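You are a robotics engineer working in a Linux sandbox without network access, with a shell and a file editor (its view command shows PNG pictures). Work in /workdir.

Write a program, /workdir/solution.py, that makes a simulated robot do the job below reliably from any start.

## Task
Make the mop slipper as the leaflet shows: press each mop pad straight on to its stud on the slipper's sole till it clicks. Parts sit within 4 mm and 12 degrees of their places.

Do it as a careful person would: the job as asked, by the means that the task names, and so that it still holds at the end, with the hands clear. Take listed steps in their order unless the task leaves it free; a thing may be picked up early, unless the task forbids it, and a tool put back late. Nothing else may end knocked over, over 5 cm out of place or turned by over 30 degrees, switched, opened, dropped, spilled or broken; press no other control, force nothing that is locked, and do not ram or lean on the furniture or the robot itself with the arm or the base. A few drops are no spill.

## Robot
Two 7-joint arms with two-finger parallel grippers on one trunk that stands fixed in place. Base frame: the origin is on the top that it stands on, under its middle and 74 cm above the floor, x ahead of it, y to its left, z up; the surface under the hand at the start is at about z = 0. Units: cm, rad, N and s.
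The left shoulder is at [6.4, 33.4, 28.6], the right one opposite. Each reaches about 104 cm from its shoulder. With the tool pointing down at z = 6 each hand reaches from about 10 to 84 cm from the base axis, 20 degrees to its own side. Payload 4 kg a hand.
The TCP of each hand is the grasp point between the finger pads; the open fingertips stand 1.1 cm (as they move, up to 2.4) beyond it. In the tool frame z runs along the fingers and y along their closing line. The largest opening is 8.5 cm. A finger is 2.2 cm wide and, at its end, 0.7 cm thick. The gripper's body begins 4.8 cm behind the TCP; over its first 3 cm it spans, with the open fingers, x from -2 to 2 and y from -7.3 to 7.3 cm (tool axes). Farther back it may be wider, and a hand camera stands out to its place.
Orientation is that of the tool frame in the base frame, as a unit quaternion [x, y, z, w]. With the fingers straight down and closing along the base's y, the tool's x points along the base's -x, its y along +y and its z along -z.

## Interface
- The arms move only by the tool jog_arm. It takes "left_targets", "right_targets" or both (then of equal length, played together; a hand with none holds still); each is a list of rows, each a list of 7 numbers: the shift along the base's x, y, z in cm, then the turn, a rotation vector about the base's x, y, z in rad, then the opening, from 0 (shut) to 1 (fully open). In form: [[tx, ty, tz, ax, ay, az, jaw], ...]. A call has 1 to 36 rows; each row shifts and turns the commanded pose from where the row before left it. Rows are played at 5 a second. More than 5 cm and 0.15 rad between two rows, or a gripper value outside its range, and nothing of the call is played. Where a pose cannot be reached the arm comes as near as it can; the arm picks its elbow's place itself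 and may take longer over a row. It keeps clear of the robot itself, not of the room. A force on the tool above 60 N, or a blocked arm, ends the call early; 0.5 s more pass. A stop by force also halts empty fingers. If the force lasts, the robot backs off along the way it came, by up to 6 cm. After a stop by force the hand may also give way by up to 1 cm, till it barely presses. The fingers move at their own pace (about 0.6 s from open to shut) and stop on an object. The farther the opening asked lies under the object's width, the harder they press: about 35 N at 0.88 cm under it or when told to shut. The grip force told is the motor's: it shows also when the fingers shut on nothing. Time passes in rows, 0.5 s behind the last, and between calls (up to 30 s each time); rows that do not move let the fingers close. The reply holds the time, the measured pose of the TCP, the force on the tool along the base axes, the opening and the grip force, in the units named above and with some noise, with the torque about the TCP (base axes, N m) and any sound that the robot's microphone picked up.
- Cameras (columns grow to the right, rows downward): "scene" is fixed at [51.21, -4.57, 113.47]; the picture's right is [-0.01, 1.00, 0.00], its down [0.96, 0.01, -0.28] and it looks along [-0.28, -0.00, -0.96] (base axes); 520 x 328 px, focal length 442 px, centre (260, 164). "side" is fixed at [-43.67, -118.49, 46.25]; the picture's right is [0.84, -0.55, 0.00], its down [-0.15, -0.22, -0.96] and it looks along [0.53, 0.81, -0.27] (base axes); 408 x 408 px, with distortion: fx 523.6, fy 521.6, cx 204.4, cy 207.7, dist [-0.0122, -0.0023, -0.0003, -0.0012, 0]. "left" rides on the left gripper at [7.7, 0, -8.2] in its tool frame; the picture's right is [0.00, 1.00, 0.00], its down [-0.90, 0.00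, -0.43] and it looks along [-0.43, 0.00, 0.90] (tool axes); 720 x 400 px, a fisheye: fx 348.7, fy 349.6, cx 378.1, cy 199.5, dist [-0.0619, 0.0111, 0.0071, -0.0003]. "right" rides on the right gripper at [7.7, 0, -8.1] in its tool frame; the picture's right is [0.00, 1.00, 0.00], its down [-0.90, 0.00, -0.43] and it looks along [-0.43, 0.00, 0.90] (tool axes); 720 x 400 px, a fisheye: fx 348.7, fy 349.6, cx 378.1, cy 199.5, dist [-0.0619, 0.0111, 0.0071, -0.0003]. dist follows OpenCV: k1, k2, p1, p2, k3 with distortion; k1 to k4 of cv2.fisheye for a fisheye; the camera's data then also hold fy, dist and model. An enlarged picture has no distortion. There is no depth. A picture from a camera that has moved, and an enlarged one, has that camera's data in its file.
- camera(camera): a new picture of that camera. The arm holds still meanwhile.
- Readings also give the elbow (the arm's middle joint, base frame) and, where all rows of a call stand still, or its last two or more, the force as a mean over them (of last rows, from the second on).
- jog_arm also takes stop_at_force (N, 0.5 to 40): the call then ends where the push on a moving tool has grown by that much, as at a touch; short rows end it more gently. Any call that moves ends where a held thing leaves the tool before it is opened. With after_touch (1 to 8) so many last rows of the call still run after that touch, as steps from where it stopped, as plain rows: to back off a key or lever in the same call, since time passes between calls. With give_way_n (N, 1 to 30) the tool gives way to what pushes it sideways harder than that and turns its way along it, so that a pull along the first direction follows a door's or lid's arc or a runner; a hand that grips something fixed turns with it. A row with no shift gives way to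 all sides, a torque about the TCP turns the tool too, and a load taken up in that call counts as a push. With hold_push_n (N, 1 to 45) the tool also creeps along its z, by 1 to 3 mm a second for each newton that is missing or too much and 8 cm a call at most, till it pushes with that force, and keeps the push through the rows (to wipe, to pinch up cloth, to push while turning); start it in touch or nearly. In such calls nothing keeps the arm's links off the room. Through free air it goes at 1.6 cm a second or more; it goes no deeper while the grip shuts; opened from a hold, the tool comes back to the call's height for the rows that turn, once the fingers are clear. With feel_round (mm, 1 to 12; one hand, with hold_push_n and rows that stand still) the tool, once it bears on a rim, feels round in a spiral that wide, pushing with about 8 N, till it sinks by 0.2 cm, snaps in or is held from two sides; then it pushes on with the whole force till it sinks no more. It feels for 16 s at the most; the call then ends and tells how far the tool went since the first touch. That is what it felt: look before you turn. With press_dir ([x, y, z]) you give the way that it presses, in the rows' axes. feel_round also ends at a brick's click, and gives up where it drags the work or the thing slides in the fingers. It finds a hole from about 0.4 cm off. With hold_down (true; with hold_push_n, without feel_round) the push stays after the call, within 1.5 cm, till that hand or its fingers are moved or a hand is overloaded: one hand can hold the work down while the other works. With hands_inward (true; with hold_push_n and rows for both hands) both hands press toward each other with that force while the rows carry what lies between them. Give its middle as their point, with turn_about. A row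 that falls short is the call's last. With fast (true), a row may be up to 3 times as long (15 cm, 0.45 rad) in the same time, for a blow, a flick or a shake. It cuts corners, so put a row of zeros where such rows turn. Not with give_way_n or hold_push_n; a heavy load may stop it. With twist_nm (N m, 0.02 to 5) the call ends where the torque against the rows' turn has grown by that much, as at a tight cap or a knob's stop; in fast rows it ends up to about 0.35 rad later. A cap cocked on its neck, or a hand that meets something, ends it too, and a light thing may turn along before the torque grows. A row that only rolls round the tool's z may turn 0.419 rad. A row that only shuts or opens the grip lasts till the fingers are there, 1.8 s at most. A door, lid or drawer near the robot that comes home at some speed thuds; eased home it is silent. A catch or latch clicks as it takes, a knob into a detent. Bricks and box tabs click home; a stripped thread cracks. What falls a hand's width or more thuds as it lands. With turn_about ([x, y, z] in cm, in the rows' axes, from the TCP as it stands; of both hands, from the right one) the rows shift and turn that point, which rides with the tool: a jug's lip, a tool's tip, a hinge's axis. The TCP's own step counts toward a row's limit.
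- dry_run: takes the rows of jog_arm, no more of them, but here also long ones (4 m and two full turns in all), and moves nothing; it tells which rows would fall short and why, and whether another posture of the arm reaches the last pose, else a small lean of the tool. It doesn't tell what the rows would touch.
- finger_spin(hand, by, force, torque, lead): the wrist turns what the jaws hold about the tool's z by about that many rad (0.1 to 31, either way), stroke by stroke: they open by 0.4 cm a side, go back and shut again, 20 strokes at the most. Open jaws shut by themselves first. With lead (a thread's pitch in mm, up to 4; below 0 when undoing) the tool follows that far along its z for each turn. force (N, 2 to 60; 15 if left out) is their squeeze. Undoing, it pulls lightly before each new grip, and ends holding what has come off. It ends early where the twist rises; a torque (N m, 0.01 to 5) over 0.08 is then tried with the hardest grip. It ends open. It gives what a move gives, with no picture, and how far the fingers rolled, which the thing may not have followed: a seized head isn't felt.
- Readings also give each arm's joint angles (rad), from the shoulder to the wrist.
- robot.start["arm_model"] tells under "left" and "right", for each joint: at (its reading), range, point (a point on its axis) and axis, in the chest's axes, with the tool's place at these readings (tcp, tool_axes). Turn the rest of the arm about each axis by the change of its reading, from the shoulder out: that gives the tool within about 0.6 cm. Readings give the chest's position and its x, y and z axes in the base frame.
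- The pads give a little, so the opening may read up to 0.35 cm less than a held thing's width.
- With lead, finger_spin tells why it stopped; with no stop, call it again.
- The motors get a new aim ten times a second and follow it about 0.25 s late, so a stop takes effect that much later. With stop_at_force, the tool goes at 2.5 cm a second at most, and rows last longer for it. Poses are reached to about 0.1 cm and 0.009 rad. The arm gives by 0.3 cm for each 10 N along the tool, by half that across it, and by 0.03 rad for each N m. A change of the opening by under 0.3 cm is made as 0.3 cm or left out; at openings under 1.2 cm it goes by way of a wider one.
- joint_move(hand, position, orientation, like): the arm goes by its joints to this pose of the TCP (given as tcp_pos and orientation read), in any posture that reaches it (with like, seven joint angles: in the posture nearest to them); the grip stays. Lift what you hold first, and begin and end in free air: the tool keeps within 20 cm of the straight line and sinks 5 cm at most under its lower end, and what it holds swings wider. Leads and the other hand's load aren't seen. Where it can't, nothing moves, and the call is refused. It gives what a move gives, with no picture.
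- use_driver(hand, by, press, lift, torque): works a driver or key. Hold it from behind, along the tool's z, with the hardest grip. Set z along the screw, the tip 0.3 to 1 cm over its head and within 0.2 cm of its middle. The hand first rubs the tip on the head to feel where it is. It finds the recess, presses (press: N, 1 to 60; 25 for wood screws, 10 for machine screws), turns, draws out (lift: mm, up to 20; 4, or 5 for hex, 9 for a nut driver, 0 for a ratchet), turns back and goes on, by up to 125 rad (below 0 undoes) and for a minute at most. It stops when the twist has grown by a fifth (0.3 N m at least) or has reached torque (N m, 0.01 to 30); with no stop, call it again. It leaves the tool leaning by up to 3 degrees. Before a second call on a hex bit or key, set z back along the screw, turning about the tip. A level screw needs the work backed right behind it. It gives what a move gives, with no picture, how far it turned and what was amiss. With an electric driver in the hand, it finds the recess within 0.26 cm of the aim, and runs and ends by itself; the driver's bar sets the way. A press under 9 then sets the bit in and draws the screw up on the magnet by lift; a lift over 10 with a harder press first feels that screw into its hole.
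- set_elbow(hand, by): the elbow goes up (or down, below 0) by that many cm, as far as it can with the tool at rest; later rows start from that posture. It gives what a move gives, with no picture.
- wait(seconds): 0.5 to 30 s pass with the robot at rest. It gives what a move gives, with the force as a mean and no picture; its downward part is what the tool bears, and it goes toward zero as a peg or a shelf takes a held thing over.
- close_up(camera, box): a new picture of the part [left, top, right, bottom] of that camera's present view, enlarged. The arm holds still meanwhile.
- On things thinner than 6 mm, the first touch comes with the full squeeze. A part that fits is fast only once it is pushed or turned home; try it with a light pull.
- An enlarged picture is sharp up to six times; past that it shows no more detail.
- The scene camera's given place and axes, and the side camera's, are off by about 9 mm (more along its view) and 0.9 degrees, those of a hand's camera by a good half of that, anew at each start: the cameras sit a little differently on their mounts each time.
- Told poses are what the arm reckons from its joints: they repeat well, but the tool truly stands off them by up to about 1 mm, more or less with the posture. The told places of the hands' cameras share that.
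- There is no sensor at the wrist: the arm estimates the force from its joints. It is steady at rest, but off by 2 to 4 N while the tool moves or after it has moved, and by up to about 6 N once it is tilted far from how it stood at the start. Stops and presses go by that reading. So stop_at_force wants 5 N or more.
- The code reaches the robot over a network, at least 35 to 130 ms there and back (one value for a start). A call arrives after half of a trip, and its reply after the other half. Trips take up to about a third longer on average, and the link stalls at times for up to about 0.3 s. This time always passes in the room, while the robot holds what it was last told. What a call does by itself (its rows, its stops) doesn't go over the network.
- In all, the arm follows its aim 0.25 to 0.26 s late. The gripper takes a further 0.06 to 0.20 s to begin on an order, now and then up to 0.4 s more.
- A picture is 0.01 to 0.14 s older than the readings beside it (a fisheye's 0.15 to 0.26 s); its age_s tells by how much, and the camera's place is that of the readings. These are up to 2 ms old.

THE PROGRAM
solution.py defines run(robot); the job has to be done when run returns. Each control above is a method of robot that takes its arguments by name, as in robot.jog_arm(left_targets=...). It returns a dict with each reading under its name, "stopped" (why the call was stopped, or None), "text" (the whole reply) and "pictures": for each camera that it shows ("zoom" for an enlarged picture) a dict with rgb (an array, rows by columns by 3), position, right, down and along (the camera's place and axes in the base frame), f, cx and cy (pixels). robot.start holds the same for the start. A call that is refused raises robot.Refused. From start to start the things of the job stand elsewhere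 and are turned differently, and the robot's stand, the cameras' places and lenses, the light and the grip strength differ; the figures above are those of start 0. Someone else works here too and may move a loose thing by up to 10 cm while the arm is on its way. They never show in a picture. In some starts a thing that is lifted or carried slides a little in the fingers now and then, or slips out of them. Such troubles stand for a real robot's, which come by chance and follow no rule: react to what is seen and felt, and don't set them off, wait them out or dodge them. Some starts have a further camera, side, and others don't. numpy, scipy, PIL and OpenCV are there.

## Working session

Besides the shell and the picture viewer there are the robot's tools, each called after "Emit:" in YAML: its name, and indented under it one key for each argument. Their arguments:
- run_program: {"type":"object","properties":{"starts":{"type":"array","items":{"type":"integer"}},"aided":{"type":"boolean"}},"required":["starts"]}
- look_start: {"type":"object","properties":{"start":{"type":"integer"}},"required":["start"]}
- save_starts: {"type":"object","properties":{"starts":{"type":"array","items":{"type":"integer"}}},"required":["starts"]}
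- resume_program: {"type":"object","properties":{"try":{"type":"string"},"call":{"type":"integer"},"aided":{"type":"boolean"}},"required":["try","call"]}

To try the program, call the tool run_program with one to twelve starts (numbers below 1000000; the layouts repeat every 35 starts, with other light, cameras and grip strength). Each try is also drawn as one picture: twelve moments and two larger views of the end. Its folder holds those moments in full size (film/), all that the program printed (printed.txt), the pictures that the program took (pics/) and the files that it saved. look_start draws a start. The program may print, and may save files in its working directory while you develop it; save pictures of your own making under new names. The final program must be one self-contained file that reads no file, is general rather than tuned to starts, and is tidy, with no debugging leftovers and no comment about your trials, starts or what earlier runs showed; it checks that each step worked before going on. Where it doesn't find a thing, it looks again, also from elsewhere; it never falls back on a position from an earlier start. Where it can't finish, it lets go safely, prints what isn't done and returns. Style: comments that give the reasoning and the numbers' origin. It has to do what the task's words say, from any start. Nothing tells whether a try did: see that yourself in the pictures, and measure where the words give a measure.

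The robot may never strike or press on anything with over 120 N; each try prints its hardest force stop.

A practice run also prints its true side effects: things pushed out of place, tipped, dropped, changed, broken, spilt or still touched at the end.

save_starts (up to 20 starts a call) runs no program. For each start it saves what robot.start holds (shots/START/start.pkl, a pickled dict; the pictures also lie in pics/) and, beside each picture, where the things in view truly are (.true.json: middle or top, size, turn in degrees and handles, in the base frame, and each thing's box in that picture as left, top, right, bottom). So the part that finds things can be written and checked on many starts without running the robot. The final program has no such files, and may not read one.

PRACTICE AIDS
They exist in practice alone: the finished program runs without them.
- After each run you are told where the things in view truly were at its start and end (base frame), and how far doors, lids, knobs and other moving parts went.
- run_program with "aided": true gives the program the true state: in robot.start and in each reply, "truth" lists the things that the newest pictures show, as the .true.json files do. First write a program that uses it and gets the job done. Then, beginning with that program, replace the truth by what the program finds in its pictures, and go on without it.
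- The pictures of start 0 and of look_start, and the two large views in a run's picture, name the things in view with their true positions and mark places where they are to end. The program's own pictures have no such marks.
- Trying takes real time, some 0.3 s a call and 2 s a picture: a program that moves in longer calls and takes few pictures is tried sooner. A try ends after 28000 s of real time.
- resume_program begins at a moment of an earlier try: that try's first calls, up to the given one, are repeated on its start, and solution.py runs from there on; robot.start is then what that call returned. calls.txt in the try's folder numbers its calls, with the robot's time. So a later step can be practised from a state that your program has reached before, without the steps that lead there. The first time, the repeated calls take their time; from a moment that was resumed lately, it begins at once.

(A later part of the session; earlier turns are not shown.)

```bash
cd /workdir/dev && cat src/f_hand.py; sed -n 1,300p src/g_job.py
```

```text
# ------------------------------------------------------------------ the hands
LETTING_GO = 1.5            # cm by which the fingers open to leave a pad on the table


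class Link:
    """Makes the calls, and keeps the newest readings and what the microphone heard."""

    def __init__(self, robot):
        self.robot, self.readings, self.sounds = robot, robot.start, []

    def call(self, name, **arguments):
        reply = getattr(self.robot, name)(**arguments)
        if "left_tcp_pos" in reply:
            self.readings = reply
        for line in reply["text"].splitlines():
            if line.startswith("heard"):
                self.sounds += [sound for sound in ("snap", "pop") if sound in line]
        return reply

    @property
    def clicks(self):
        """How many pads are fast by what was heard: they snap on, and pop when they come off."""
        return self.sounds.count("snap") - self.sounds.count("pop")

    def look(self, camera, box=None, fingers=()):
        if box is None:
            return View(self.call("camera", camera=camera.name)["pictures"][camera.name], camera, fingers)
        return View(self.call("close_up", camera=camera.name, box=box)["pictures"]["zoom"], camera, fingers)


def leftover_lean(axes):
    """How far from upright a pad stays when set down by a tool with these axes in the pad's frame.

    Over the table the tool can lean by 1.15 rad with its camera uppermost, and by 0.85 otherwise.
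    """
    return max(np.arccos(np.clip(-axes[2, 2], -1, 1)) - (1.15 if axes[2, 0] > 0.5 else 0.85), 0)


@dataclass
class Hold:
    """A pad in the fingers."""
    pad: Pad                # as it lay when it was taken
    axes: np.ndarray        # the tool's, in the pad's frame
    socket: np.ndarray      # in tool axes
    view: View = None       # how the pad looked when it was taken, if it was measured then

    def tool_pose(self, pose, height):
        """Where the tool has to be to put the pad down at this pose and height, as upright as it can."""
        turn = Rotation.from_euler("z", pose[2])
        hinge = np.cross(UP, turn.apply(self.axes[:, 2]))
        turn = Rotation.from_rotvec(leftover_lean(self.axes) * hinge / (np.linalg.norm(hinge) + 1e-9)) * turn
        axes, foot = turn.as_matrix() @ self.axes, height - turn.apply(self.pad.shape.corners)[:, 2].min()
        return np.r_[pose[:2], foot] - axes @ self.socket, axes

    def slide(self, view):
        """By how many cm the pad seems to have moved in the fingers since it was taken."""
        # Three patches on the line through the socket, well inside the pad and between the fingers.
        along = np.ptp(self.pad.shape.outline[:, 1]) * np.outer((-0.22, 0, 0.22), self.axes[:, 0])
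        return slide_between(self.view, view, self.pad.locate(along + (PAD_HEIGHT - 0.5) * UP))

    def balls(self):
        """Balls inside the pad's corners, in tool axes."""
        centres = self.pad.shape.inset(1.4, PAD_HEIGHT / 2) @ self.axes + self.socket
        return np.c_[centres, np.full(len(centres), 1.6)]


class Hand:
    """One arm with its gripper and its camera."""

    def __init__(self, link, side):
        self.link, self.side = link, side
        self.outward = 1 if side == "left" else -1
        self.arm = Arm(link.readings["arm_model"][side], np.array(link.readings["chest position"]))
        self.opening = FULL_OPENING
        self.camera = Camera(side)
        self.hold = None
        self.rest = self.joints             # where it waits while the other one works
        self.resting = True
        self.aim = self.pose                # rows count from the commanded pose

    def read(self, name):
        return np.array(self.link.readings[f"{self.side}_{name}"])

    @property
    def pose(self):
        return self.read("tcp_pos"), Rotation.from_quat(self.read("orientation")).as_matrix()

    @property
    def joints(self):
        return self.read("joint angles")

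    def balls(self, opening=None):
        """The hand as it is, with what it holds; or empty, at a given opening."""
        if opening is not None:
            return hand_balls(opening)
        balls = hand_balls(max(self.opening, self.read("gripper_width")))
        return np.vstack([balls, self.hold.balls()]) if self.hold else balls

    @property
    def socket(self):
        """Where the held pad's socket is."""
        position, axes = self.pose
        return position + axes @ self.hold.socket

    @property
    def pad_foot(self):
        """The height of the held pad's foot, or of that of a pad under the shut fingertips."""
        return self.socket[2] if self.hold else self.pose[0][2] - tip_reach(0) - PAD_HEIGHT

    def still_holds(self):
        """Told to shut, the fingers close fully once the pad is gone."""
        if self.hold and self.read("gripper_width") < 2:
            self.hold = None
        return self.hold is not None

    def note(self, reply, aim):
        """A stop or a pose out of reach sets the commanded pose back to the present one."""
        short = "out of reach" in reply["text"]
        if short:
            self.arm.balks.append(aim)
        arrived = not reply["stopped"] and not short
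        self.aim = aim if arrived else self.pose
        return arrived

    def jog(self, position=None, axes=None, opening=None, step=3.0, rest=0, **options):
        """Goes straight, in rows of `step` cm, then rests some rows. Tells whether it arrived."""
        position = self.aim[0] if position is None else np.array(position, float)
        axes = self.aim[1] if axes is None else axes
        self.opening = self.opening if opening is None else opening
        shift, turn = position - self.aim[0], Rotation.from_matrix(axes @ self.aim[1].T).as_rotvec()
        count = int(np.clip(max(np.linalg.norm(shift) / step, np.linalg.norm(turn) / 0.12) + 1, 1, 36 - rest))
        jaw = self.opening / FULL_OPENING
        rows = [[*(shift / count).tolist(), *(turn / count).tolist(), jaw]] * count + [[0] * 6 + [jaw]] * rest
        start, reply = self.aim[0], self.link.call("jog_arm", **{f"{self.side}_targets": rows}, **options)
        arrived = self.note(reply, (position, axes))
        if "on the row's line" in reply["text"]:        # a touch keeps the aim across the way
            self.aim = start + shift * (shift @ (self.pose[0] - start)) / (shift @ shift), axes
        return arrived

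    def shift(self, by, **options):
        return self.jog(self.aim[0] + by, **options)

    def let_go(self, by):
        """Opens the fingers by so many cm, and again as long as they still squeeze."""
        for _ in range(3):
            self.jog(opening=min(self.read("gripper_width") + by, FULL_OPENING), rest=3)
            if self.read("grasp_force") < 3:
                break
        self.hold = None

    def swing(self, goal, splits=2):
        """Goes by the joints to a posture. A move that is refused is tried in halves."""
        position, axes = (value[0] for value in self.arm.pose(goal))
        try:
            reply = self.link.call("joint_move", hand=self.side, position=position.tolist(), like=goal.tolist(),
                                   orientation=Rotation.from_matrix(axes).as_quat().tolist())
        except self.link.robot.Refused:
            return splits > 0 and self.swing((self.joints + goal) / 2, splits - 1) and self.swing(goal, splits - 1)
        return self.note(reply, (position, axes))

    def look(self, box=None):
        """A picture, after a rest: pictures are a quarter second old, and the arm settles slowly."""
        self.jog(rest=1)
        position, axes = self.pose
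        return self.link.look(self.camera, box, position + finger_corners(self.read("gripper_width")) @ axes.T)


# -------------------------------------------------------------------- the job
YAWS = np.arange(12) * np.pi / 6
WIDE_BOX, SLIPPER_BOX = [178, 0, 578, 400], [213, 35, 543, 365]     # squares of a hand's picture
HIGH, NEAR, LOW = 46, 30, 24    # cm from a camera to its target; from HIGH the fingers clear the leaflet
HOVER = 9.0                 # cm before a grasp at which the pad is measured
TIPS = tip_reach(4)         # cm beyond the TCP at about a pad's width
# Between seated pads' cores there is 1.3 cm, and only the last 0.9 cm of a finger is thinner than
# that. So the fingertips stop this far short of the middle of a pad that is or will be among others.
SHALLOW = 0.65
LOOK_BACK, LOOK_UP = 6.5, 5.0   # from here the camera sees the stud past the held pad
# N. Push fits take up to 45, and the robot stops at 60. A pad that seems to stand on its pin
# gets less, as it would slide in the fingers from about 30 on.
MOST_PUSH, DOUBTFUL_PUSH = 48, 26
# The socket finds the pin from 0.2 cm off. After a miss the aim goes round in such steps.
AIM_OFFSETS = [(0, 0), (0, 0), (0.25, 0), (0, 0), (-0.25, 0), (0, 0.25), (0, 0), (0, -0.25)]


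class Unfinished(Exception):
    """A step of the job can't be done."""


class StudHidden(Exception):
    """A stud isn't seen at its place."""


@dataclass
class Grasp:
    hand: Hand
    pad: Pad
    axes: np.ndarray        # the tool's, in the pad's frame
    short: float = SHALLOW  # cm by which the fingertips stop short of the pad's middle
    aside: float = 0.0      # cm along the closing line
    for_mounting: bool = False
    postures: np.ndarray = None
    costs: np.ndarray = None

    @property
    def width(self):
        return self.pad.shape.width(self.axes[:, 1])

    @property
    def opening(self):
        return min(self.width + 1.8, FULL_OPENING)

    def pose(self):
        axes = self.pad.axes @ self.axes
        return self.pad.middle + axes @ (0, self.aside, -TIPS - self.short), axes

    def stations(self):
        return approach(*self.pose())


def approach(position, axes):
    """Stations along the fingers' line, down to a pose."""
    return [position - back * axes[:, 2] for back in (HOVER, HOVER / 2, 0)]


def mounting(position, axes):
    """Stations from the look at a stud to the seat on it."""
    return [position + LOOK_UP * UP - LOOK_BACK * axes[:, 0], position + LOOK_UP * UP, position]


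def square_turns(kind):
    """Turns of the tool at which the fingers close across a pad's width, on parallel faces."""
    return np.pi / 2 * np.array([1, 3, 0, 2] if kind == "square" else [1, 3])


def ways_to_take(pad):
    """Costs and tool axes, in the pad's frame, of grasps across the pad or across its thickness.

    A leaning tool costs, and so do fingers askew to the faces; those hold only a standing pad.
    A pad that is let go at a lean of over 1.15 rad doesn't fall on its foot and needs another round.
    """
    quarter = Rotation.from_euler("x", np.pi / 2).as_matrix()
    for turn in np.arange(16) * np.pi / 8:
        askew = np.abs(wrap(square_turns(pad.kind) - turn)).min()
        ways = [tool_axes(turn) @ quarter, tool_axes(turn) @ quarter.T]
        if pad.stands or askew < 0.1:
            ways += [tool_axes(turn, tilt) for tilt in 0.28 * np.arange(-11, 12)]
        for axes in ways:
            lean, leftover = np.arccos(np.clip(-pad.axes[2] @ axes[:, 2], -1, 1)), leftover_lean(axes)
            if lean < 1.2 and pad.shape.width(axes[:, 1]) < FULL_OPENING - 0.7:
                yield 3 * lean + 6 * askew + 4 * leftover ** 2 + 6 * (leftover > 1.15), axes


class Job:
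    def __init__(self, robot):
        self.link = Link(robot)
        self.hands = [Hand(self.link, side) for side in ("left", "right")]
        self.scene = Camera("scene")
        self.room = Room([hand.arm.foot for hand in self.hands])
        self.rng = np.random.default_rng(0)
        self.table = grid((40, 0), 100, 0.5, 0)
        self.bare = np.zeros(self.table.shape[:2], bool)    # where the table was seen bare
        self.misses = [0] * len(SLOTS)                      # presses that gave no click
        self.hardest_click = 0.0                            # N

    # ------------------------------------------------------------ getting about
    def other(self, hand):
        return self.hands[hand is self.hands[0]]

    def planner(self, hand, opening=None, without=(), fingertips=True):
        other = self.other(hand)
        centres, radii = other.arm.balls(other.rest, hand_balls(FULL_OPENING))
        robot_balls = np.vstack([MAST, np.c_[centres[0], radii + ARM_MARGIN]])
        balls = hand.balls(opening)
        return Planner(hand.arm, self.room, robot_balls, balls[fingertips | (balls[:, 2] < 0)], self.rng, without)

    def move(self, hand, postures, costs):
        """Takes the hand to the best of the postures. Returns its number, or None if it didn't get there."""
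        if not len(postures) or not self.send_to_rest(self.other(hand)):
            return None
        planner, held = self.planner(hand), hand.still_holds()
        number, route = planner.best_route(hand.joints, postures, costs)
        if route:
            hand.resting = False
            if all(hand.swing(leg) for a, b in zip(route, route[1:]) for leg in planner.legs(a, b)):
                return number
        if hand.still_holds() == held:      # a pad that slips out ends a move, too
            hand.arm.balks += zip(*hand.arm.pose(postures[number]))
        return None

    def send_to_rest(self, hand):
        for _ in range(3):
            if not hand.resting:
                hand.resting = self.move(hand, hand.rest[None], np.zeros(1)) is not None
        return hand.resting

    def spread_arms(self):
        """Both hands go up and out to the sides, clear of the cameras and of each other."""
        for hand in self.hands:
            hand.jog(np.maximum(hand.aim[0], (-np.inf, -np.inf, 42)))
            hand.rest = hand.joints
        for hand in self.hands + self.hands[:1]:
            axes = [tool_axes(hand.outward * yaw) for yaw in (0.4, 1.4, 2.4)]
            _, postures, costs = self.planner(hand).postures(hand.joints, [[(12, hand.outward * 68, 46)]] * 3, axes)
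            if abs(hand.aim[0][1]) < 67:
                self.move(hand, postures, costs)
            hand.rest, hand.resting = hand.joints, True

    def aim_camera(self, hand, target, distance, avoid=()):
        """Points the hand's camera at a target, from a side not to be avoided. Returns that side."""
        ways = [(yaw, tilt) for yaw in YAWS for tilt in (0, 0.3, -0.3, -0.6)
                if all(abs(wrap(yaw - used)) > 1.5 for used in avoid)]
        if not ways:
            return None
        axes = [tool_axes(*way) for way in ways]
        stations = [[target - a @ (CAMERA_AT + distance * CAMERA_ALONG)] for a in axes]
        which, postures, costs = self.planner(hand).postures(hand.joints, stations, axes, least=2, tries=9)
        number = self.move(hand, postures, costs + 3 * np.abs(np.array(ways)[which, 1]))
        return None if number is None else ways[which[number]][0]

    def hands_near(self, target):
        return sorted(self.hands, key=lambda hand: np.linalg.norm(hand.arm.foot[:2] - target[:2]))

    def views_of(self, targets):
        """Wide pictures of the targets, each by the nearer hand that can look there."""
        for target in targets:
            for hand in self.hands_near(target):
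                if self.aim_camera(hand, np.r_[target, SOLE_Z], HIGH) is not None:
                    yield hand.look()
                    break

    def views_round(self, place):
        """Close pictures of a place from four sides, or from as many as the hands get to."""
        views, sides = [], []
        for distance, hand in itertools.product((NEAR, HIGH), self.hands_near(place)):
            while len(views) < (4 if distance == NEAR else 3):
                side = self.aim_camera(hand, np.r_[place, SOLE_Z - 2], distance, sides)
                if side is None:
                    break
                hand.jog(opening=FULL_OPENING, rest=2)
                views.append(hand.look(WIDE_BOX))
                sides.append(side)
        return views

    def scene_view(self):
        for hand in self.hands:
            self.send_to_rest(hand)
        return self.link.look(self.scene)

    # ----------------------------------------------------------------- looking
    def find_slipper(self, first_views):
        """Looks in these views, then with the hands from above the table in front. Returns the view."""
        lookouts = [np.array([x, y]) for x in (35, 62, 15) for y in (0, 35, -35)]
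        for view in itertools.chain(first_views, self.views_of(lookouts)):
            pose, score = search_slipper(view, view.on_plane(view.centre, STUD_Z), 55, self.room.seated)
            if score > 0.85:        # wrong places reach about 0.7
                self.place_slipper(pose)
                return view
        raise Unfinished("the slipper wasn't found")

    def place_slipper(self, pose):
        self.room.slipper = pose
        self.room.visited += list(placed(pose, STUDS[(0, -1), :2]))
        self.room.seated = {number: self.seat(number) for number in self.room.seated}

    def seat(self, number):
        """A slot's pad as it is to sit."""
        slot, slipper = SLOTS[number], self.room.slipper
        return Pad(slot.colour, slot.kind, np.r_[placed(slipper, slot.stud), slipper[2]], foot=SOLE_Z)

    def survey(self, hand):
        """Calibrates the hand's camera on the studs, and maps the table from the same places.

        Three sides tell the camera's shift from the slipper's place; a nearer look, once the
        leaflet is known, tells the camera's turn from its shift.
        """
        sightings, sides, views, misfit = [], [], [], np.inf
        for distance in (HIGH, HIGH, HIGH, LOW):
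            if distance == LOW:
                sides = []
                self.map_table(views)
            side = self.aim_camera(hand, np.r_[self.room.slipper[:2], STUD_Z], distance, sides)
            if side is None:
                continue
            sides.append(side)
            view, pose = hand.look(SLIPPER_BOX if distance == HIGH else WIDE_BOX), self.room.slipper
            if distance == HIGH:
                views.append(hand.look())
                pose = search_slipper(view, pose, 25)[0]
            studs = sight_studs(view, pose, range(len(SLOTS)))
            if len(studs) >= (len(SLOTS) if distance == HIGH else 5):
                sightings.append((view, list(studs), view.project(np.array(list(studs.values())))))
                pose, misfit = calibrate(hand.camera, sightings, pose)
                self.place_slipper(pose)
        for view in views:
            self.note_pads(view)
        return len(sightings) >= 3 and misfit < 0.7

    def map_table(self, views):
        for view in views:
            self.bare |= view.sample(view.bare(self.room.slipper), self.table) > 0.5
        pose, score = find_leaflet(self.bare, self.table, self.room.slipper)
        if score > 0.87:
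            self.room.leaflet = pose

    def note_pads(self, view):
        """Enters the loose pads that a view shows, and strikes out those whose place is bare."""
        bare, fresh = view.bare(self.room.slipper, shadows=view.camera is not self.scene), []
        for blob in (blob for colour in ("red", "teal") for blob in blobs(view, colour, bare)):
            over_sole = view.on_plane(blob.pixels.mean(0), SOLE_Z + PAD_HEIGHT / 2)
            if blob.free.mean() < 0.5 or self.room.over_sole(over_sole):
                continue
            pad, misfit = blob.identify()
            if misfit > 3 or cdist([pad.middle], self.room.feet).min() > REACH:
                continue
            if blob.free.mean() < 0.85 or misfit > 1.5:     # partly hidden: it may be of another kind
                pad.blur += 1
            if view.camera is self.scene:                   # that camera isn't calibrated
                pad.blur += 0.4
            twins = [old for old in self.room.pads if old.colour == pad.colour and old not in fresh
                     and np.linalg.norm(old.pose[:2] - pad.pose[:2]) < 4.5]
            if all(pad.blur < 1.5 * old.blur + 0.05 for old in twins):
                self.room.pads = [old for old in self.room.pads if old not in twins] + [pad]
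                self.room.visited.append(pad.pose[:2])
                twins = [pad]
            fresh += twins
        if view.camera is not self.scene:
            self.room.pads = [pad for pad in self.room.pads if pad in fresh
                              or view.sample(bare, grid(pad.pose, 1, 1, PAD_HEIGHT / 2)).min() < 0.5]

    def pads_for(self, slot):
        return [pad for pad in self.room.pads if (pad.colour, pad.kind) == (slot.colour, slot.kind)]

    def search(self, slot):
        """Looks at doubtful pads, and then all over the table."""
        likely = [pad.pose[:2] for pad in self.room.pads if pad.colour == slot.colour and pad.blur > 0.3]
        everywhere = sorted(itertools.product((-5, 25, 55, 85), (-75, -45, -15, 15, 45, 75)),
                            key=lambda place: np.linalg.norm(place - self.room.slipper[:2]))
        scene = (self.scene_view() for _ in range(1))
        for view in itertools.chain(self.views_of(likely), scene, self.views_of(everywhere)):
            self.note_pads(view)
            if self.pads_for(slot):
                return
        raise Unfinished(f"{slot} wasn't found")

    # ------------------------------------------------------- choosing a grasp
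    def reach_cost(self, hand, postures):
        """A change of hands costs the other one's way to its rest; a hand that sees badly is the last choice."""
        return travel(hand.joints, postures) + 3 * (not self.other(hand).resting) + 20 * (not hand.camera.calibrated)

    def mounting_grasp(self, pads, number):
        """The best upright grasp from which the same hand can also seat the pad; None if none."""
        seated, found = self.seat(number), []
        turns, period = square_turns(seated.kind), 2 * np.pi / seated.shape.symmetry
        for hand in self.hands:
            seats = [Grasp(hand, seated, tool_axes(turn)) for turn in turns]
            seat, seat_postures, seat_costs = self.planner(hand, seats[0].width, self.room.seated.values()).postures(
                hand.joints, [mounting(*seat.pose()) for seat in seats], [seat.pose()[1] for seat in seats])
            for pad, turn in itertools.product(pads, turns):
                suits = np.abs(wrap(turns[seat] - turn, period)) < 0.1
                if not suits.any():
                    continue
                grasp = Grasp(hand, pad, tool_axes(turn), for_mounting=True)
                planner = self.planner(hand, grasp.opening, [pad])
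                _, grasp.postures, costs = planner.postures(hand.joints, [grasp.stations()], [grasp.pose()[1]])
                if len(costs):
```

```bash
cd /workdir/dev && sed -n 300,680p src/g_job.py
```

```text
                if len(costs):
                    carry = travel(grasp.postures[:, None], seat_postures[suits]) + seat_costs[suits]
                    grasp.costs = costs + carry.min(1) + 2 * pad.blur
                    found.append(grasp)
        return self.cheapest(found)

    def fetching_grasp(self, pad):
        """The best of all grasps, tilted and askew ones too, for a pad that has to be moved; None if none."""
        found, best = [], np.inf
        for cost, axes in sorted(ways_to_take(pad), key=lambda way: way[0]):
            if cost > best + 2:
                break
            # Across the thickness the hold is always shallow, as one finger ends up under the pad.
            shorts = [SHALLOW] if abs(axes[2, 1]) > 0.5 else [0, SHALLOW]
            for hand in (hand for hand in self.hands if np.linalg.norm(pad.middle - hand.arm.foot) < REACH):
                grasps = [Grasp(hand, pad, axes, short, aside) for short in shorts for aside in (0, -.25, .25, -.5, .5)]
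                grasp = max(grasps, key=lambda grasp: self.finger_room(grasp) - 0.3 * grasp.short)
                if self.finger_room(grasp) < 0.25:
                    continue
                _, grasp.postures, costs = self.planner(hand, grasp.opening, [pad], fingertips=False).postures(
                    hand.joints, [grasp.stations()], [grasp.pose()[1]], tries=12)
                if len(costs):
                    grasp.costs, best = costs + cost - 4 * self.finger_room(grasp), min(best, cost)
                    found.append(grasp)
        return self.cheapest(found)

    def finger_room(self, grasp):
        """How far the open fingertips stay from the core of their pad and from those of its neighbours."""
        position, axes = grasp.pose()
        tips = position + finger_corners(grasp.opening)[:, :6] @ axes.T
        way_in = np.array([tips - back * axes[:, 2] for back in (0, 2, 4)])
        return min((grasp.opening - grasp.width) / 2 - abs(grasp.aside), self.room.leaflet_distance(way_in).min(),
                   self.room.box_distance(way_in, [grasp.pad]).min() + CORE_INSET)

    def cheapest(self, grasps):
        return min(grasps, key=lambda g: (g.costs + self.reach_cost(g.hand, g.postures)).min(), default=None)

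    # ----------------------------------------------------------- handling a pad
    def go_to(self, grasp):
        grasp.hand.jog(opening=grasp.opening, rest=2)
        return self.move(grasp.hand, grasp.postures, grasp.costs) is not None

    def sight(self, grasp):
        """Measures a standing pad from just before its grasp. False if it isn't as the grasp expects it."""
        expected = grasp.pad
        self.room.pads.remove(expected)
        self.note_pads(grasp.hand.look(WIDE_BOX))
        for pad in self.pads_for(expected):
            turned = wrap(pad.pose[2] - expected.pose[2], 2 * np.pi / pad.shape.symmetry)
            if np.linalg.norm(pad.middle - expected.middle) < 1 and abs(turned) < 0.12:
                pad.pose[2] = expected.pose[2] + turned
                grasp.pad = pad
                return True
        return False

    def take(self, grasp):
        """Closes the fingers on the pad and lifts it. False if they met something or came up empty."""
        hand, (position, axes), above = grasp.hand, grasp.pose(), grasp.stations()[0]
        if hand.jog(above, axes) and hand.jog(position, step=0.5, stop_at_force=6):
            hand.jog(opening=0, rest=3)
            hand.hold = self.measure_hold(grasp)
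        self.room.pads = [pad for pad in self.room.pads if pad is not grasp.pad]
        if not hand.hold:
            hand.jog(opening=grasp.opening, rest=3)
        elif not grasp.for_mounting:        # along leaning fingers the pad would be drawn into a neighbour
            hand.shift(PAD_HEIGHT * UP, step=1.0)
        hand.jog(above, axes, step=1.5)
        return hand.still_holds()

    def measure_hold(self, grasp):
        """How the pad sits in the fingers, seen while it still stands on the table; None if they are empty."""
        hand, pad = grasp.hand, grasp.pad
        width, view = hand.read("gripper_width"), None
        if width < 2:
            return None
        if grasp.for_mounting and abs(width - grasp.width) < 0.4:
            view = hand.look(WIDE_BOX)
            pose = measure_pad(view, pad)
            if pose is None or self.room.on_base_plate(placed(pose, pad.shape.outline)):
                view = None
            else:
                pad.pose = pose
        position, axes = hand.pose
        return Hold(pad, pad.axes.T @ axes, axes.T @ (pad.locate(np.zeros(3)) - position), view)

    def free_places(self, hand):
        """Places on the bare table at a handy distance, the roomiest and nearest first."""
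        room_round = cv2.distanceTransform(self.bare.astype(np.uint8), cv2.DIST_L2, 5)[::6, ::6] * 0.5
        places = self.table[::6, ::6][room_round > 4.5]
        clear = np.minimum(self.room.distance(places), room_round[room_round > 4.5] + 1.5)
        reach = np.linalg.norm(places - hand.arm.foot, axis=1)
        way = cdist(places[:, :2], [hand.aim[0][:2], self.room.slipper[:2]]).sum(1)
        cost = 0.05 * way - np.minimum(clear, 9) + self.rng.uniform(0, 1.5, len(places))    # not always the same one
        # A hand and its camera need 20 cm to turn freely beside the mast or an arm's foot.
        cost += np.maximum(20 - cdist(places, self.room.feet + [np.zeros(3)]).min(1), 0)
        good = (clear > 5) & (reach > 27) & (reach < 68)
        return places[good][np.argsort(cost[good])]

    def set_down(self, hand, number=None):
        """Puts the held pad on the table, if it can where it can be taken for slot `number`.

        Returns the pad as it should stand then, or None if it left the fingers on the way.
        """
        hold, tried = hand.hold, []
        opening = min(hand.read("gripper_width") + LETTING_GO, FULL_OPENING)
        for place in self.free_places(hand):
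            if not hand.still_holds():
                return None
            if any(np.linalg.norm(place - old) < 5 for old in tried):
                continue
            tried.append(place)
            poses = [hold.tool_pose((*place[:2], yaw), 0) for yaw in YAWS]
            which, postures, costs = self.planner(hand, opening).postures(
                hand.joints, [approach(*pose) for pose in poses], [pose[1] for pose in poses], least=0.6, tries=9)
            if not len(which):
                continue
            k = which[np.argmin(costs + travel(hand.joints, postures))]
            pad = Pad(hold.pad.colour, hold.pad.kind, np.r_[place[:2], YAWS[k]], 0.3)
            if number is not None and len(tried) < 20 and self.mounting_grasp([pad], number) is None:
                continue
            if self.move(hand, postures[which == k], costs[which == k]) is None or not hand.still_holds():
                continue
            position, axes = poses[k]
            hand.jog(position, axes, step=0.4, stop_at_force=7)
            landed = hand.still_holds() and hand.pose[0][2] < position[2] + 1.5     # else something is in the way
            if landed:
                hand.let_go(LETTING_GO)
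            hand.jog(approach(position, axes)[0], axes, step=1.5)
            if landed:
                return pad
        if hand.still_holds():
            raise Unfinished("there is no room to put a pad down")
        return None

    def mount(self, hand, number):
        """Carries the held pad to its stud and presses it on. False if it isn't on."""
        hold = hand.hold
        turns = np.linspace(0, 2 * np.pi, hold.pad.shape.symmetry, endpoint=False)
        seats = [hold.tool_pose(self.seat(number).pose + (0, 0, turn), SOLE_Z) for turn in turns]
        planner = self.planner(hand, hand.read("gripper_width"), self.room.seated.values())
        which, postures, costs = planner.postures(hand.joints, [mounting(*s) for s in seats], [s[1] for s in seats],
                                                  tries=48)
        k = self.move(hand, postures, costs)
        if k is None:
            return False
        seat, axes = seats[which[k]]
        for _ in range(3):
            if not hand.jog(mounting(seat, axes)[0], axes) or not hand.still_holds():
                return False
            view = hand.look(WIDE_BOX)
            if not hand.still_holds() or hold.slide(view) > 0.1:
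                return False
            stud = self.measure_stud(view, number)
            if stud is None:
                raise StudHidden
            target = stud[:2] + spin(self.room.slipper[2]) @ AIM_OFFSETS[self.misses[number] % len(AIM_OFFSETS)]
            seat, axes = hold.tool_pose((*target, self.room.slipper[2] + turns[which[k]]), SOLE_Z)
            if (hand.jog(seat + LOOK_UP * UP, axes) and hand.jog(seat + 1.2 * UP, step=0.5, stop_at_force=9, rest=1)
                    and hand.still_holds()):
                # Poses are reached to 0.1 cm but read to 0.01 cm: take the rest out.
                hand.shift(np.r_[target - hand.socket[:2], 0], rest=2)
                if self.press(hand, MOST_PUSH):
                    hand.let_go(0.3)        # the gripper's least step; a wider one would lever a neighbour off
                    self.room.seated[number] = self.seat(number)
                self.misses[number] += hand.still_holds()
            hand.jog(np.r_[hand.aim[0][:2], seat[2] + LOOK_UP + 2], step=1.0)
            if number in self.room.seated:
                return True
        return False

    def measure_stud(self, view, number):
        """Where a stud is now, as the slipper lies loose in its cradle; None if it isn't seen."""
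        studs = sight_studs(view, self.room.slipper, self.open_slots(), span=1.0)
        if number not in studs:
            return None
        seen, before = np.array(list(studs.values()))[:, :2], self.room.slipper

        def misses(pose):       # studs are good to 0.03 cm; with only one, the yaw stays
            return np.r_[(placed(pose, STUDS[list(studs), :2]) - seen).ravel() / 0.03, (pose[2] - before[2]) / 0.02]

        self.place_slipper(least_squares(misses, before, loss="soft_l1").x)
        return studs[number]

    def press(self, hand, most):
        """Pushes straight down, harder step by step, till it clicks; then takes the push off."""
        clicks, idle, held = self.link.clicks, hand.read("contact_force")[2], hand.still_holds()
        lag = hand.aim[0] - hand.pose[0]
        hand.shift(-1.6 * UP, step=0.2, stop_at_force=6)
        for _ in range(12):
            push = hand.read("contact_force")[2] - idle
            if self.link.clicks > clicks:
                self.hardest_click = max(self.hardest_click, push)
                break
            if held and not hand.still_holds():
                break
            missing = (most if hand.pad_foot < (STUD_Z + PIN_Z) / 2 else min(most, DOUBTFUL_PUSH)) - push
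            # The arm gives by 0.3 cm for 10 N.
            if hand.pad_foot < SOLE_Z - 0.3 or missing < 2 or not hand.shift(-0.03 * min(7, missing) * UP, rest=1):
                break
        # Sideways, too: the stud has drawn the hand to its middle. About 2 N stay, so that nothing pulls.
        hand.jog(hand.pose[0] + lag - 0.06 * UP)
        return self.link.clicks > clicks

    # ---------------------------------------------------------------- mishaps
    def point_at(self, point):
        """Brings shut fingertips to 1.2 cm over a point. Returns that hand, or None."""
        position, axes = point + (tip_reach(0) + 1.2) * UP, [tool_axes(yaw) for yaw in YAWS]
        stations = [approach(position, a) for a in axes]
        for hand in self.hands_near(point):
            hand.jog(opening=0, rest=2)
            _, postures, costs = self.planner(hand).postures(hand.joints, stations, axes, tries=9)
            if self.move(hand, postures, costs) is not None:
                hand.jog(position, step=0.5, stop_at_force=7, rest=1)
                return hand
        return None

    def push_home(self, seat, most):
        """Presses on a slot with the shut fingertips. False if they feel no pad at a seated one's height."""
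        hand = self.point_at(seat.locate(PAD_HEIGHT * UP))
        if hand is None:
            return False
        self.press(hand, most)
        foot = hand.pad_foot
        hand.shift(HOVER * UP, step=1.0)
        return abs(foot - SOLE_Z) < (PIN_Z - SOLE_Z) / 2

    def drag(self, pad, way, turn=0.0):
        """Slides or turns a pad under the shut fingertips."""
        # A plumb line through the middle leaves an upright pad by its top, one on its side by a flank.
        hand = self.point_at(pad.middle + UP * min(PAD_HEIGHT / 2 / (abs(pad.axes[2, 2]) + 1e-9), 1.8))
        if hand:
            above = hand.aim[0][2] + HOVER - 1
            if not hand.shift(-2 * UP, step=0.1, stop_at_force=5):
                hand.shift(-0.38 * UP)      # about 9 N: on the rubber sole the pad follows only a firm, slow stroke
                axes = Rotation.from_euler("z", turn).as_matrix() @ hand.aim[1]
                hand.shift(np.r_[way, 0], axes=axes, step=0.03, stop_at_force=12)
            hand.jog(np.r_[hand.aim[0][:2], above], step=1.0)

    def way_out(self, pad):
        """A shift that takes a pad away from what keeps the open fingers from it."""
        if pad.middle[2] > SOLE_Z:
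            return 1.2 * spin(self.room.slipper[2])[:, 0]      # the seated pads are toward the heel
        ways = 3 * NORMALS
        return ways[self.room.distance(np.c_[pad.middle[:2] + ways, np.full(len(ways), PAD_HEIGHT)]).argmax()]

    def rescue(self, number, places, must_move=False):
        """Looks at these places for a slot's pad that got away, and sees that it stands free on the table.

        One that has fallen with its socket over its own pin is turned straight and pressed on there.
        """
        slot, seat = SLOTS[number], self.seat(number)
        for _ in range(len(places) + 9):
            if not places:
                return
            pad = locate_stray(self.views_round(places[0]), slot.colour, slot.kind, self.room, places[0], self.rng)
            if pad is None:
                places = [place for place in places if np.linalg.norm(place - places[0]) > 8]
                continue
            places = [pad.middle[:2]]
            self.room.visited += places
            on_pin = np.linalg.norm(pad.locate(UP / 2) - seat.locate(UP / 2)) < 0.45     # the fit's own error
            skew = wrap(seat.pose[2] - pad.pose[2], 2 * np.pi / pad.shape.symmetry)
            straight = abs(skew) < np.radians(6)                # half of what the task allows
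            if on_pin and straight and self.link.clicks == len(self.room.seated):
                self.push_home(seat, MOST_PUSH)
            if on_pin and self.link.clicks > len(self.room.seated):
                self.room.seated[number] = seat
                return
            grasp = self.fetching_grasp(pad)
            if grasp and pad.stands and self.room.distance(pad.middle) > 4 and not must_move:
                self.room.pads.append(Pad(pad.colour, pad.kind, pad.pose, pad.blur))
                return
            if grasp and self.go_to(grasp) and self.take(grasp):
                self.set_down(grasp.hand)
                places, must_move = [grasp.hand.pose[0][:2], self.room.slipper[:2]] + places, False
            elif on_pin and not straight:
                self.drag(pad, (0, 0), skew)
            else:
                self.drag(pad, self.way_out(pad))

    def inspect(self):
        """Checks that each filled slot shows its pad's colour. One that doesn't is open again."""
        views = self.views_round(self.room.slipper[:2])
        for number, pad in list(self.room.seated.items()):
            top = pad.locate(pad.shape.inset(0.8, PAD_HEIGHT))[None]
            if views and np.mean([view.sample(view.coloured(pad.colour) | view.fingers, top) for view in views]) < 0.6:
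                self.reopen(number)

    def reopen(self, number):
        """Counts a slot as empty again, and looks for its pad."""
        self.rescue(number, [self.room.seated.pop(number).pose[:2]])

    def make_fast(self):
        """After a pop, presses the seated pads again, the latest first, till the clicks add up."""
        for number, seat in reversed(list(self.room.seated.items())):
            if self.link.clicks < len(self.room.seated) and not self.push_home(seat, self.hardest_click + 7):
                self.reopen(number)
        if self.link.clicks < len(self.room.seated):
            raise Unfinished("a pad has come loose and doesn't click on again")

    # -------------------------------------------------------------- the steps
    def try_pad(self, number):
        """One go at a slot: takes a pad for it, and mounts it or moves it to a handier place."""
        slot = SLOTS[number]
        if not self.pads_for(slot):
            self.search(slot)
        pads = sorted(self.pads_for(slot), key=lambda pad: pad.blur + self.rng.uniform(0, 0.3))
        grasp = self.mounting_grasp(pads, number) or next(filter(None, map(self.fetching_grasp, pads)), None)
        if grasp is None:
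            self.room.pads.remove(pads[0])
            self.rescue(number, [pads[0].pose[:2]])
            return
        hand, origin = grasp.hand, grasp.pad.pose[:2]
        if not self.go_to(grasp):
            return
        if not self.sight(grasp):
            if not any(np.linalg.norm(pad.pose[:2] - origin) < 12 and pad.blur < 1 for pad in self.pads_for(slot)):
                self.room.pads = [pad for pad in self.room.pads if np.linalg.norm(pad.pose[:2] - origin) > 3]
                self.rescue(number, [origin], must_move=True)
            return
        try:
            if self.take(grasp) and hand.hold.view and self.mount(hand, number):
                return
        except StudHidden:      # something lies on it, or the slipper was moved
            self.room.pads += filter(None, [self.set_down(hand, number)])
            self.rescue(number, [self.seat(number).pose[:2]])
            self.find_slipper(self.views_of([self.room.slipper[:2]]))
            return
        pad = self.set_down(hand, number) if hand.still_holds() else None
        if pad and not grasp.for_mounting:
            self.room.pads.append(pad)
        else:                   # it fell, or it didn't sit or behave as a standing pad would
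            self.rescue(number, [hand.pose[0][:2], self.room.slipper[:2], origin])

    def do(self):
        self.spread_arms()
        self.note_pads(self.find_slipper([self.scene_view()]))
        for hand in self.hands:
            hand.camera.calibrated = self.survey(hand) or self.survey(hand)
        if not any(hand.camera.calibrated for hand in self.hands):
            raise Unfinished("the studs aren't seen clearly")
        goes = [0] * len(SLOTS)
        while self.open_slots():
            number = self.open_slots()[0]
            goes[number] += 1
            if goes[number] > 12:
                raise Unfinished(f"{SLOTS[number]} didn't go on")
            self.try_pad(number)
            self.make_fast()
            if not self.open_slots():
                self.inspect()

    def open_slots(self):
        return [number for number in range(len(SLOTS)) if number not in self.room.seated]

    def withdraw(self):
        """Leaves the hands empty and clear of the work."""
        for hand in sorted(self.hands, key=lambda hand: hand.hold is None):
            if hand.still_holds():
                # With no place found for it, the pad goes straight down on to whatever is there.
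                hand.shift(-hand.socket[2] * UP, step=0.5, stop_at_force=7)
                hand.let_go(LETTING_GO)
                hand.shift(-HOVER * hand.aim[1][:, 2])
            self.send_to_rest(hand)


def run(robot):
    job = Job(robot)
    for step in (job.do, job.withdraw):
        try:
            step()
        except Exception as trouble:        # whatever it was, the hands still have to come clear
            print("Stopped:", trouble)
    for number in job.open_slots():
        print("Not done:", SLOTS[number])
```

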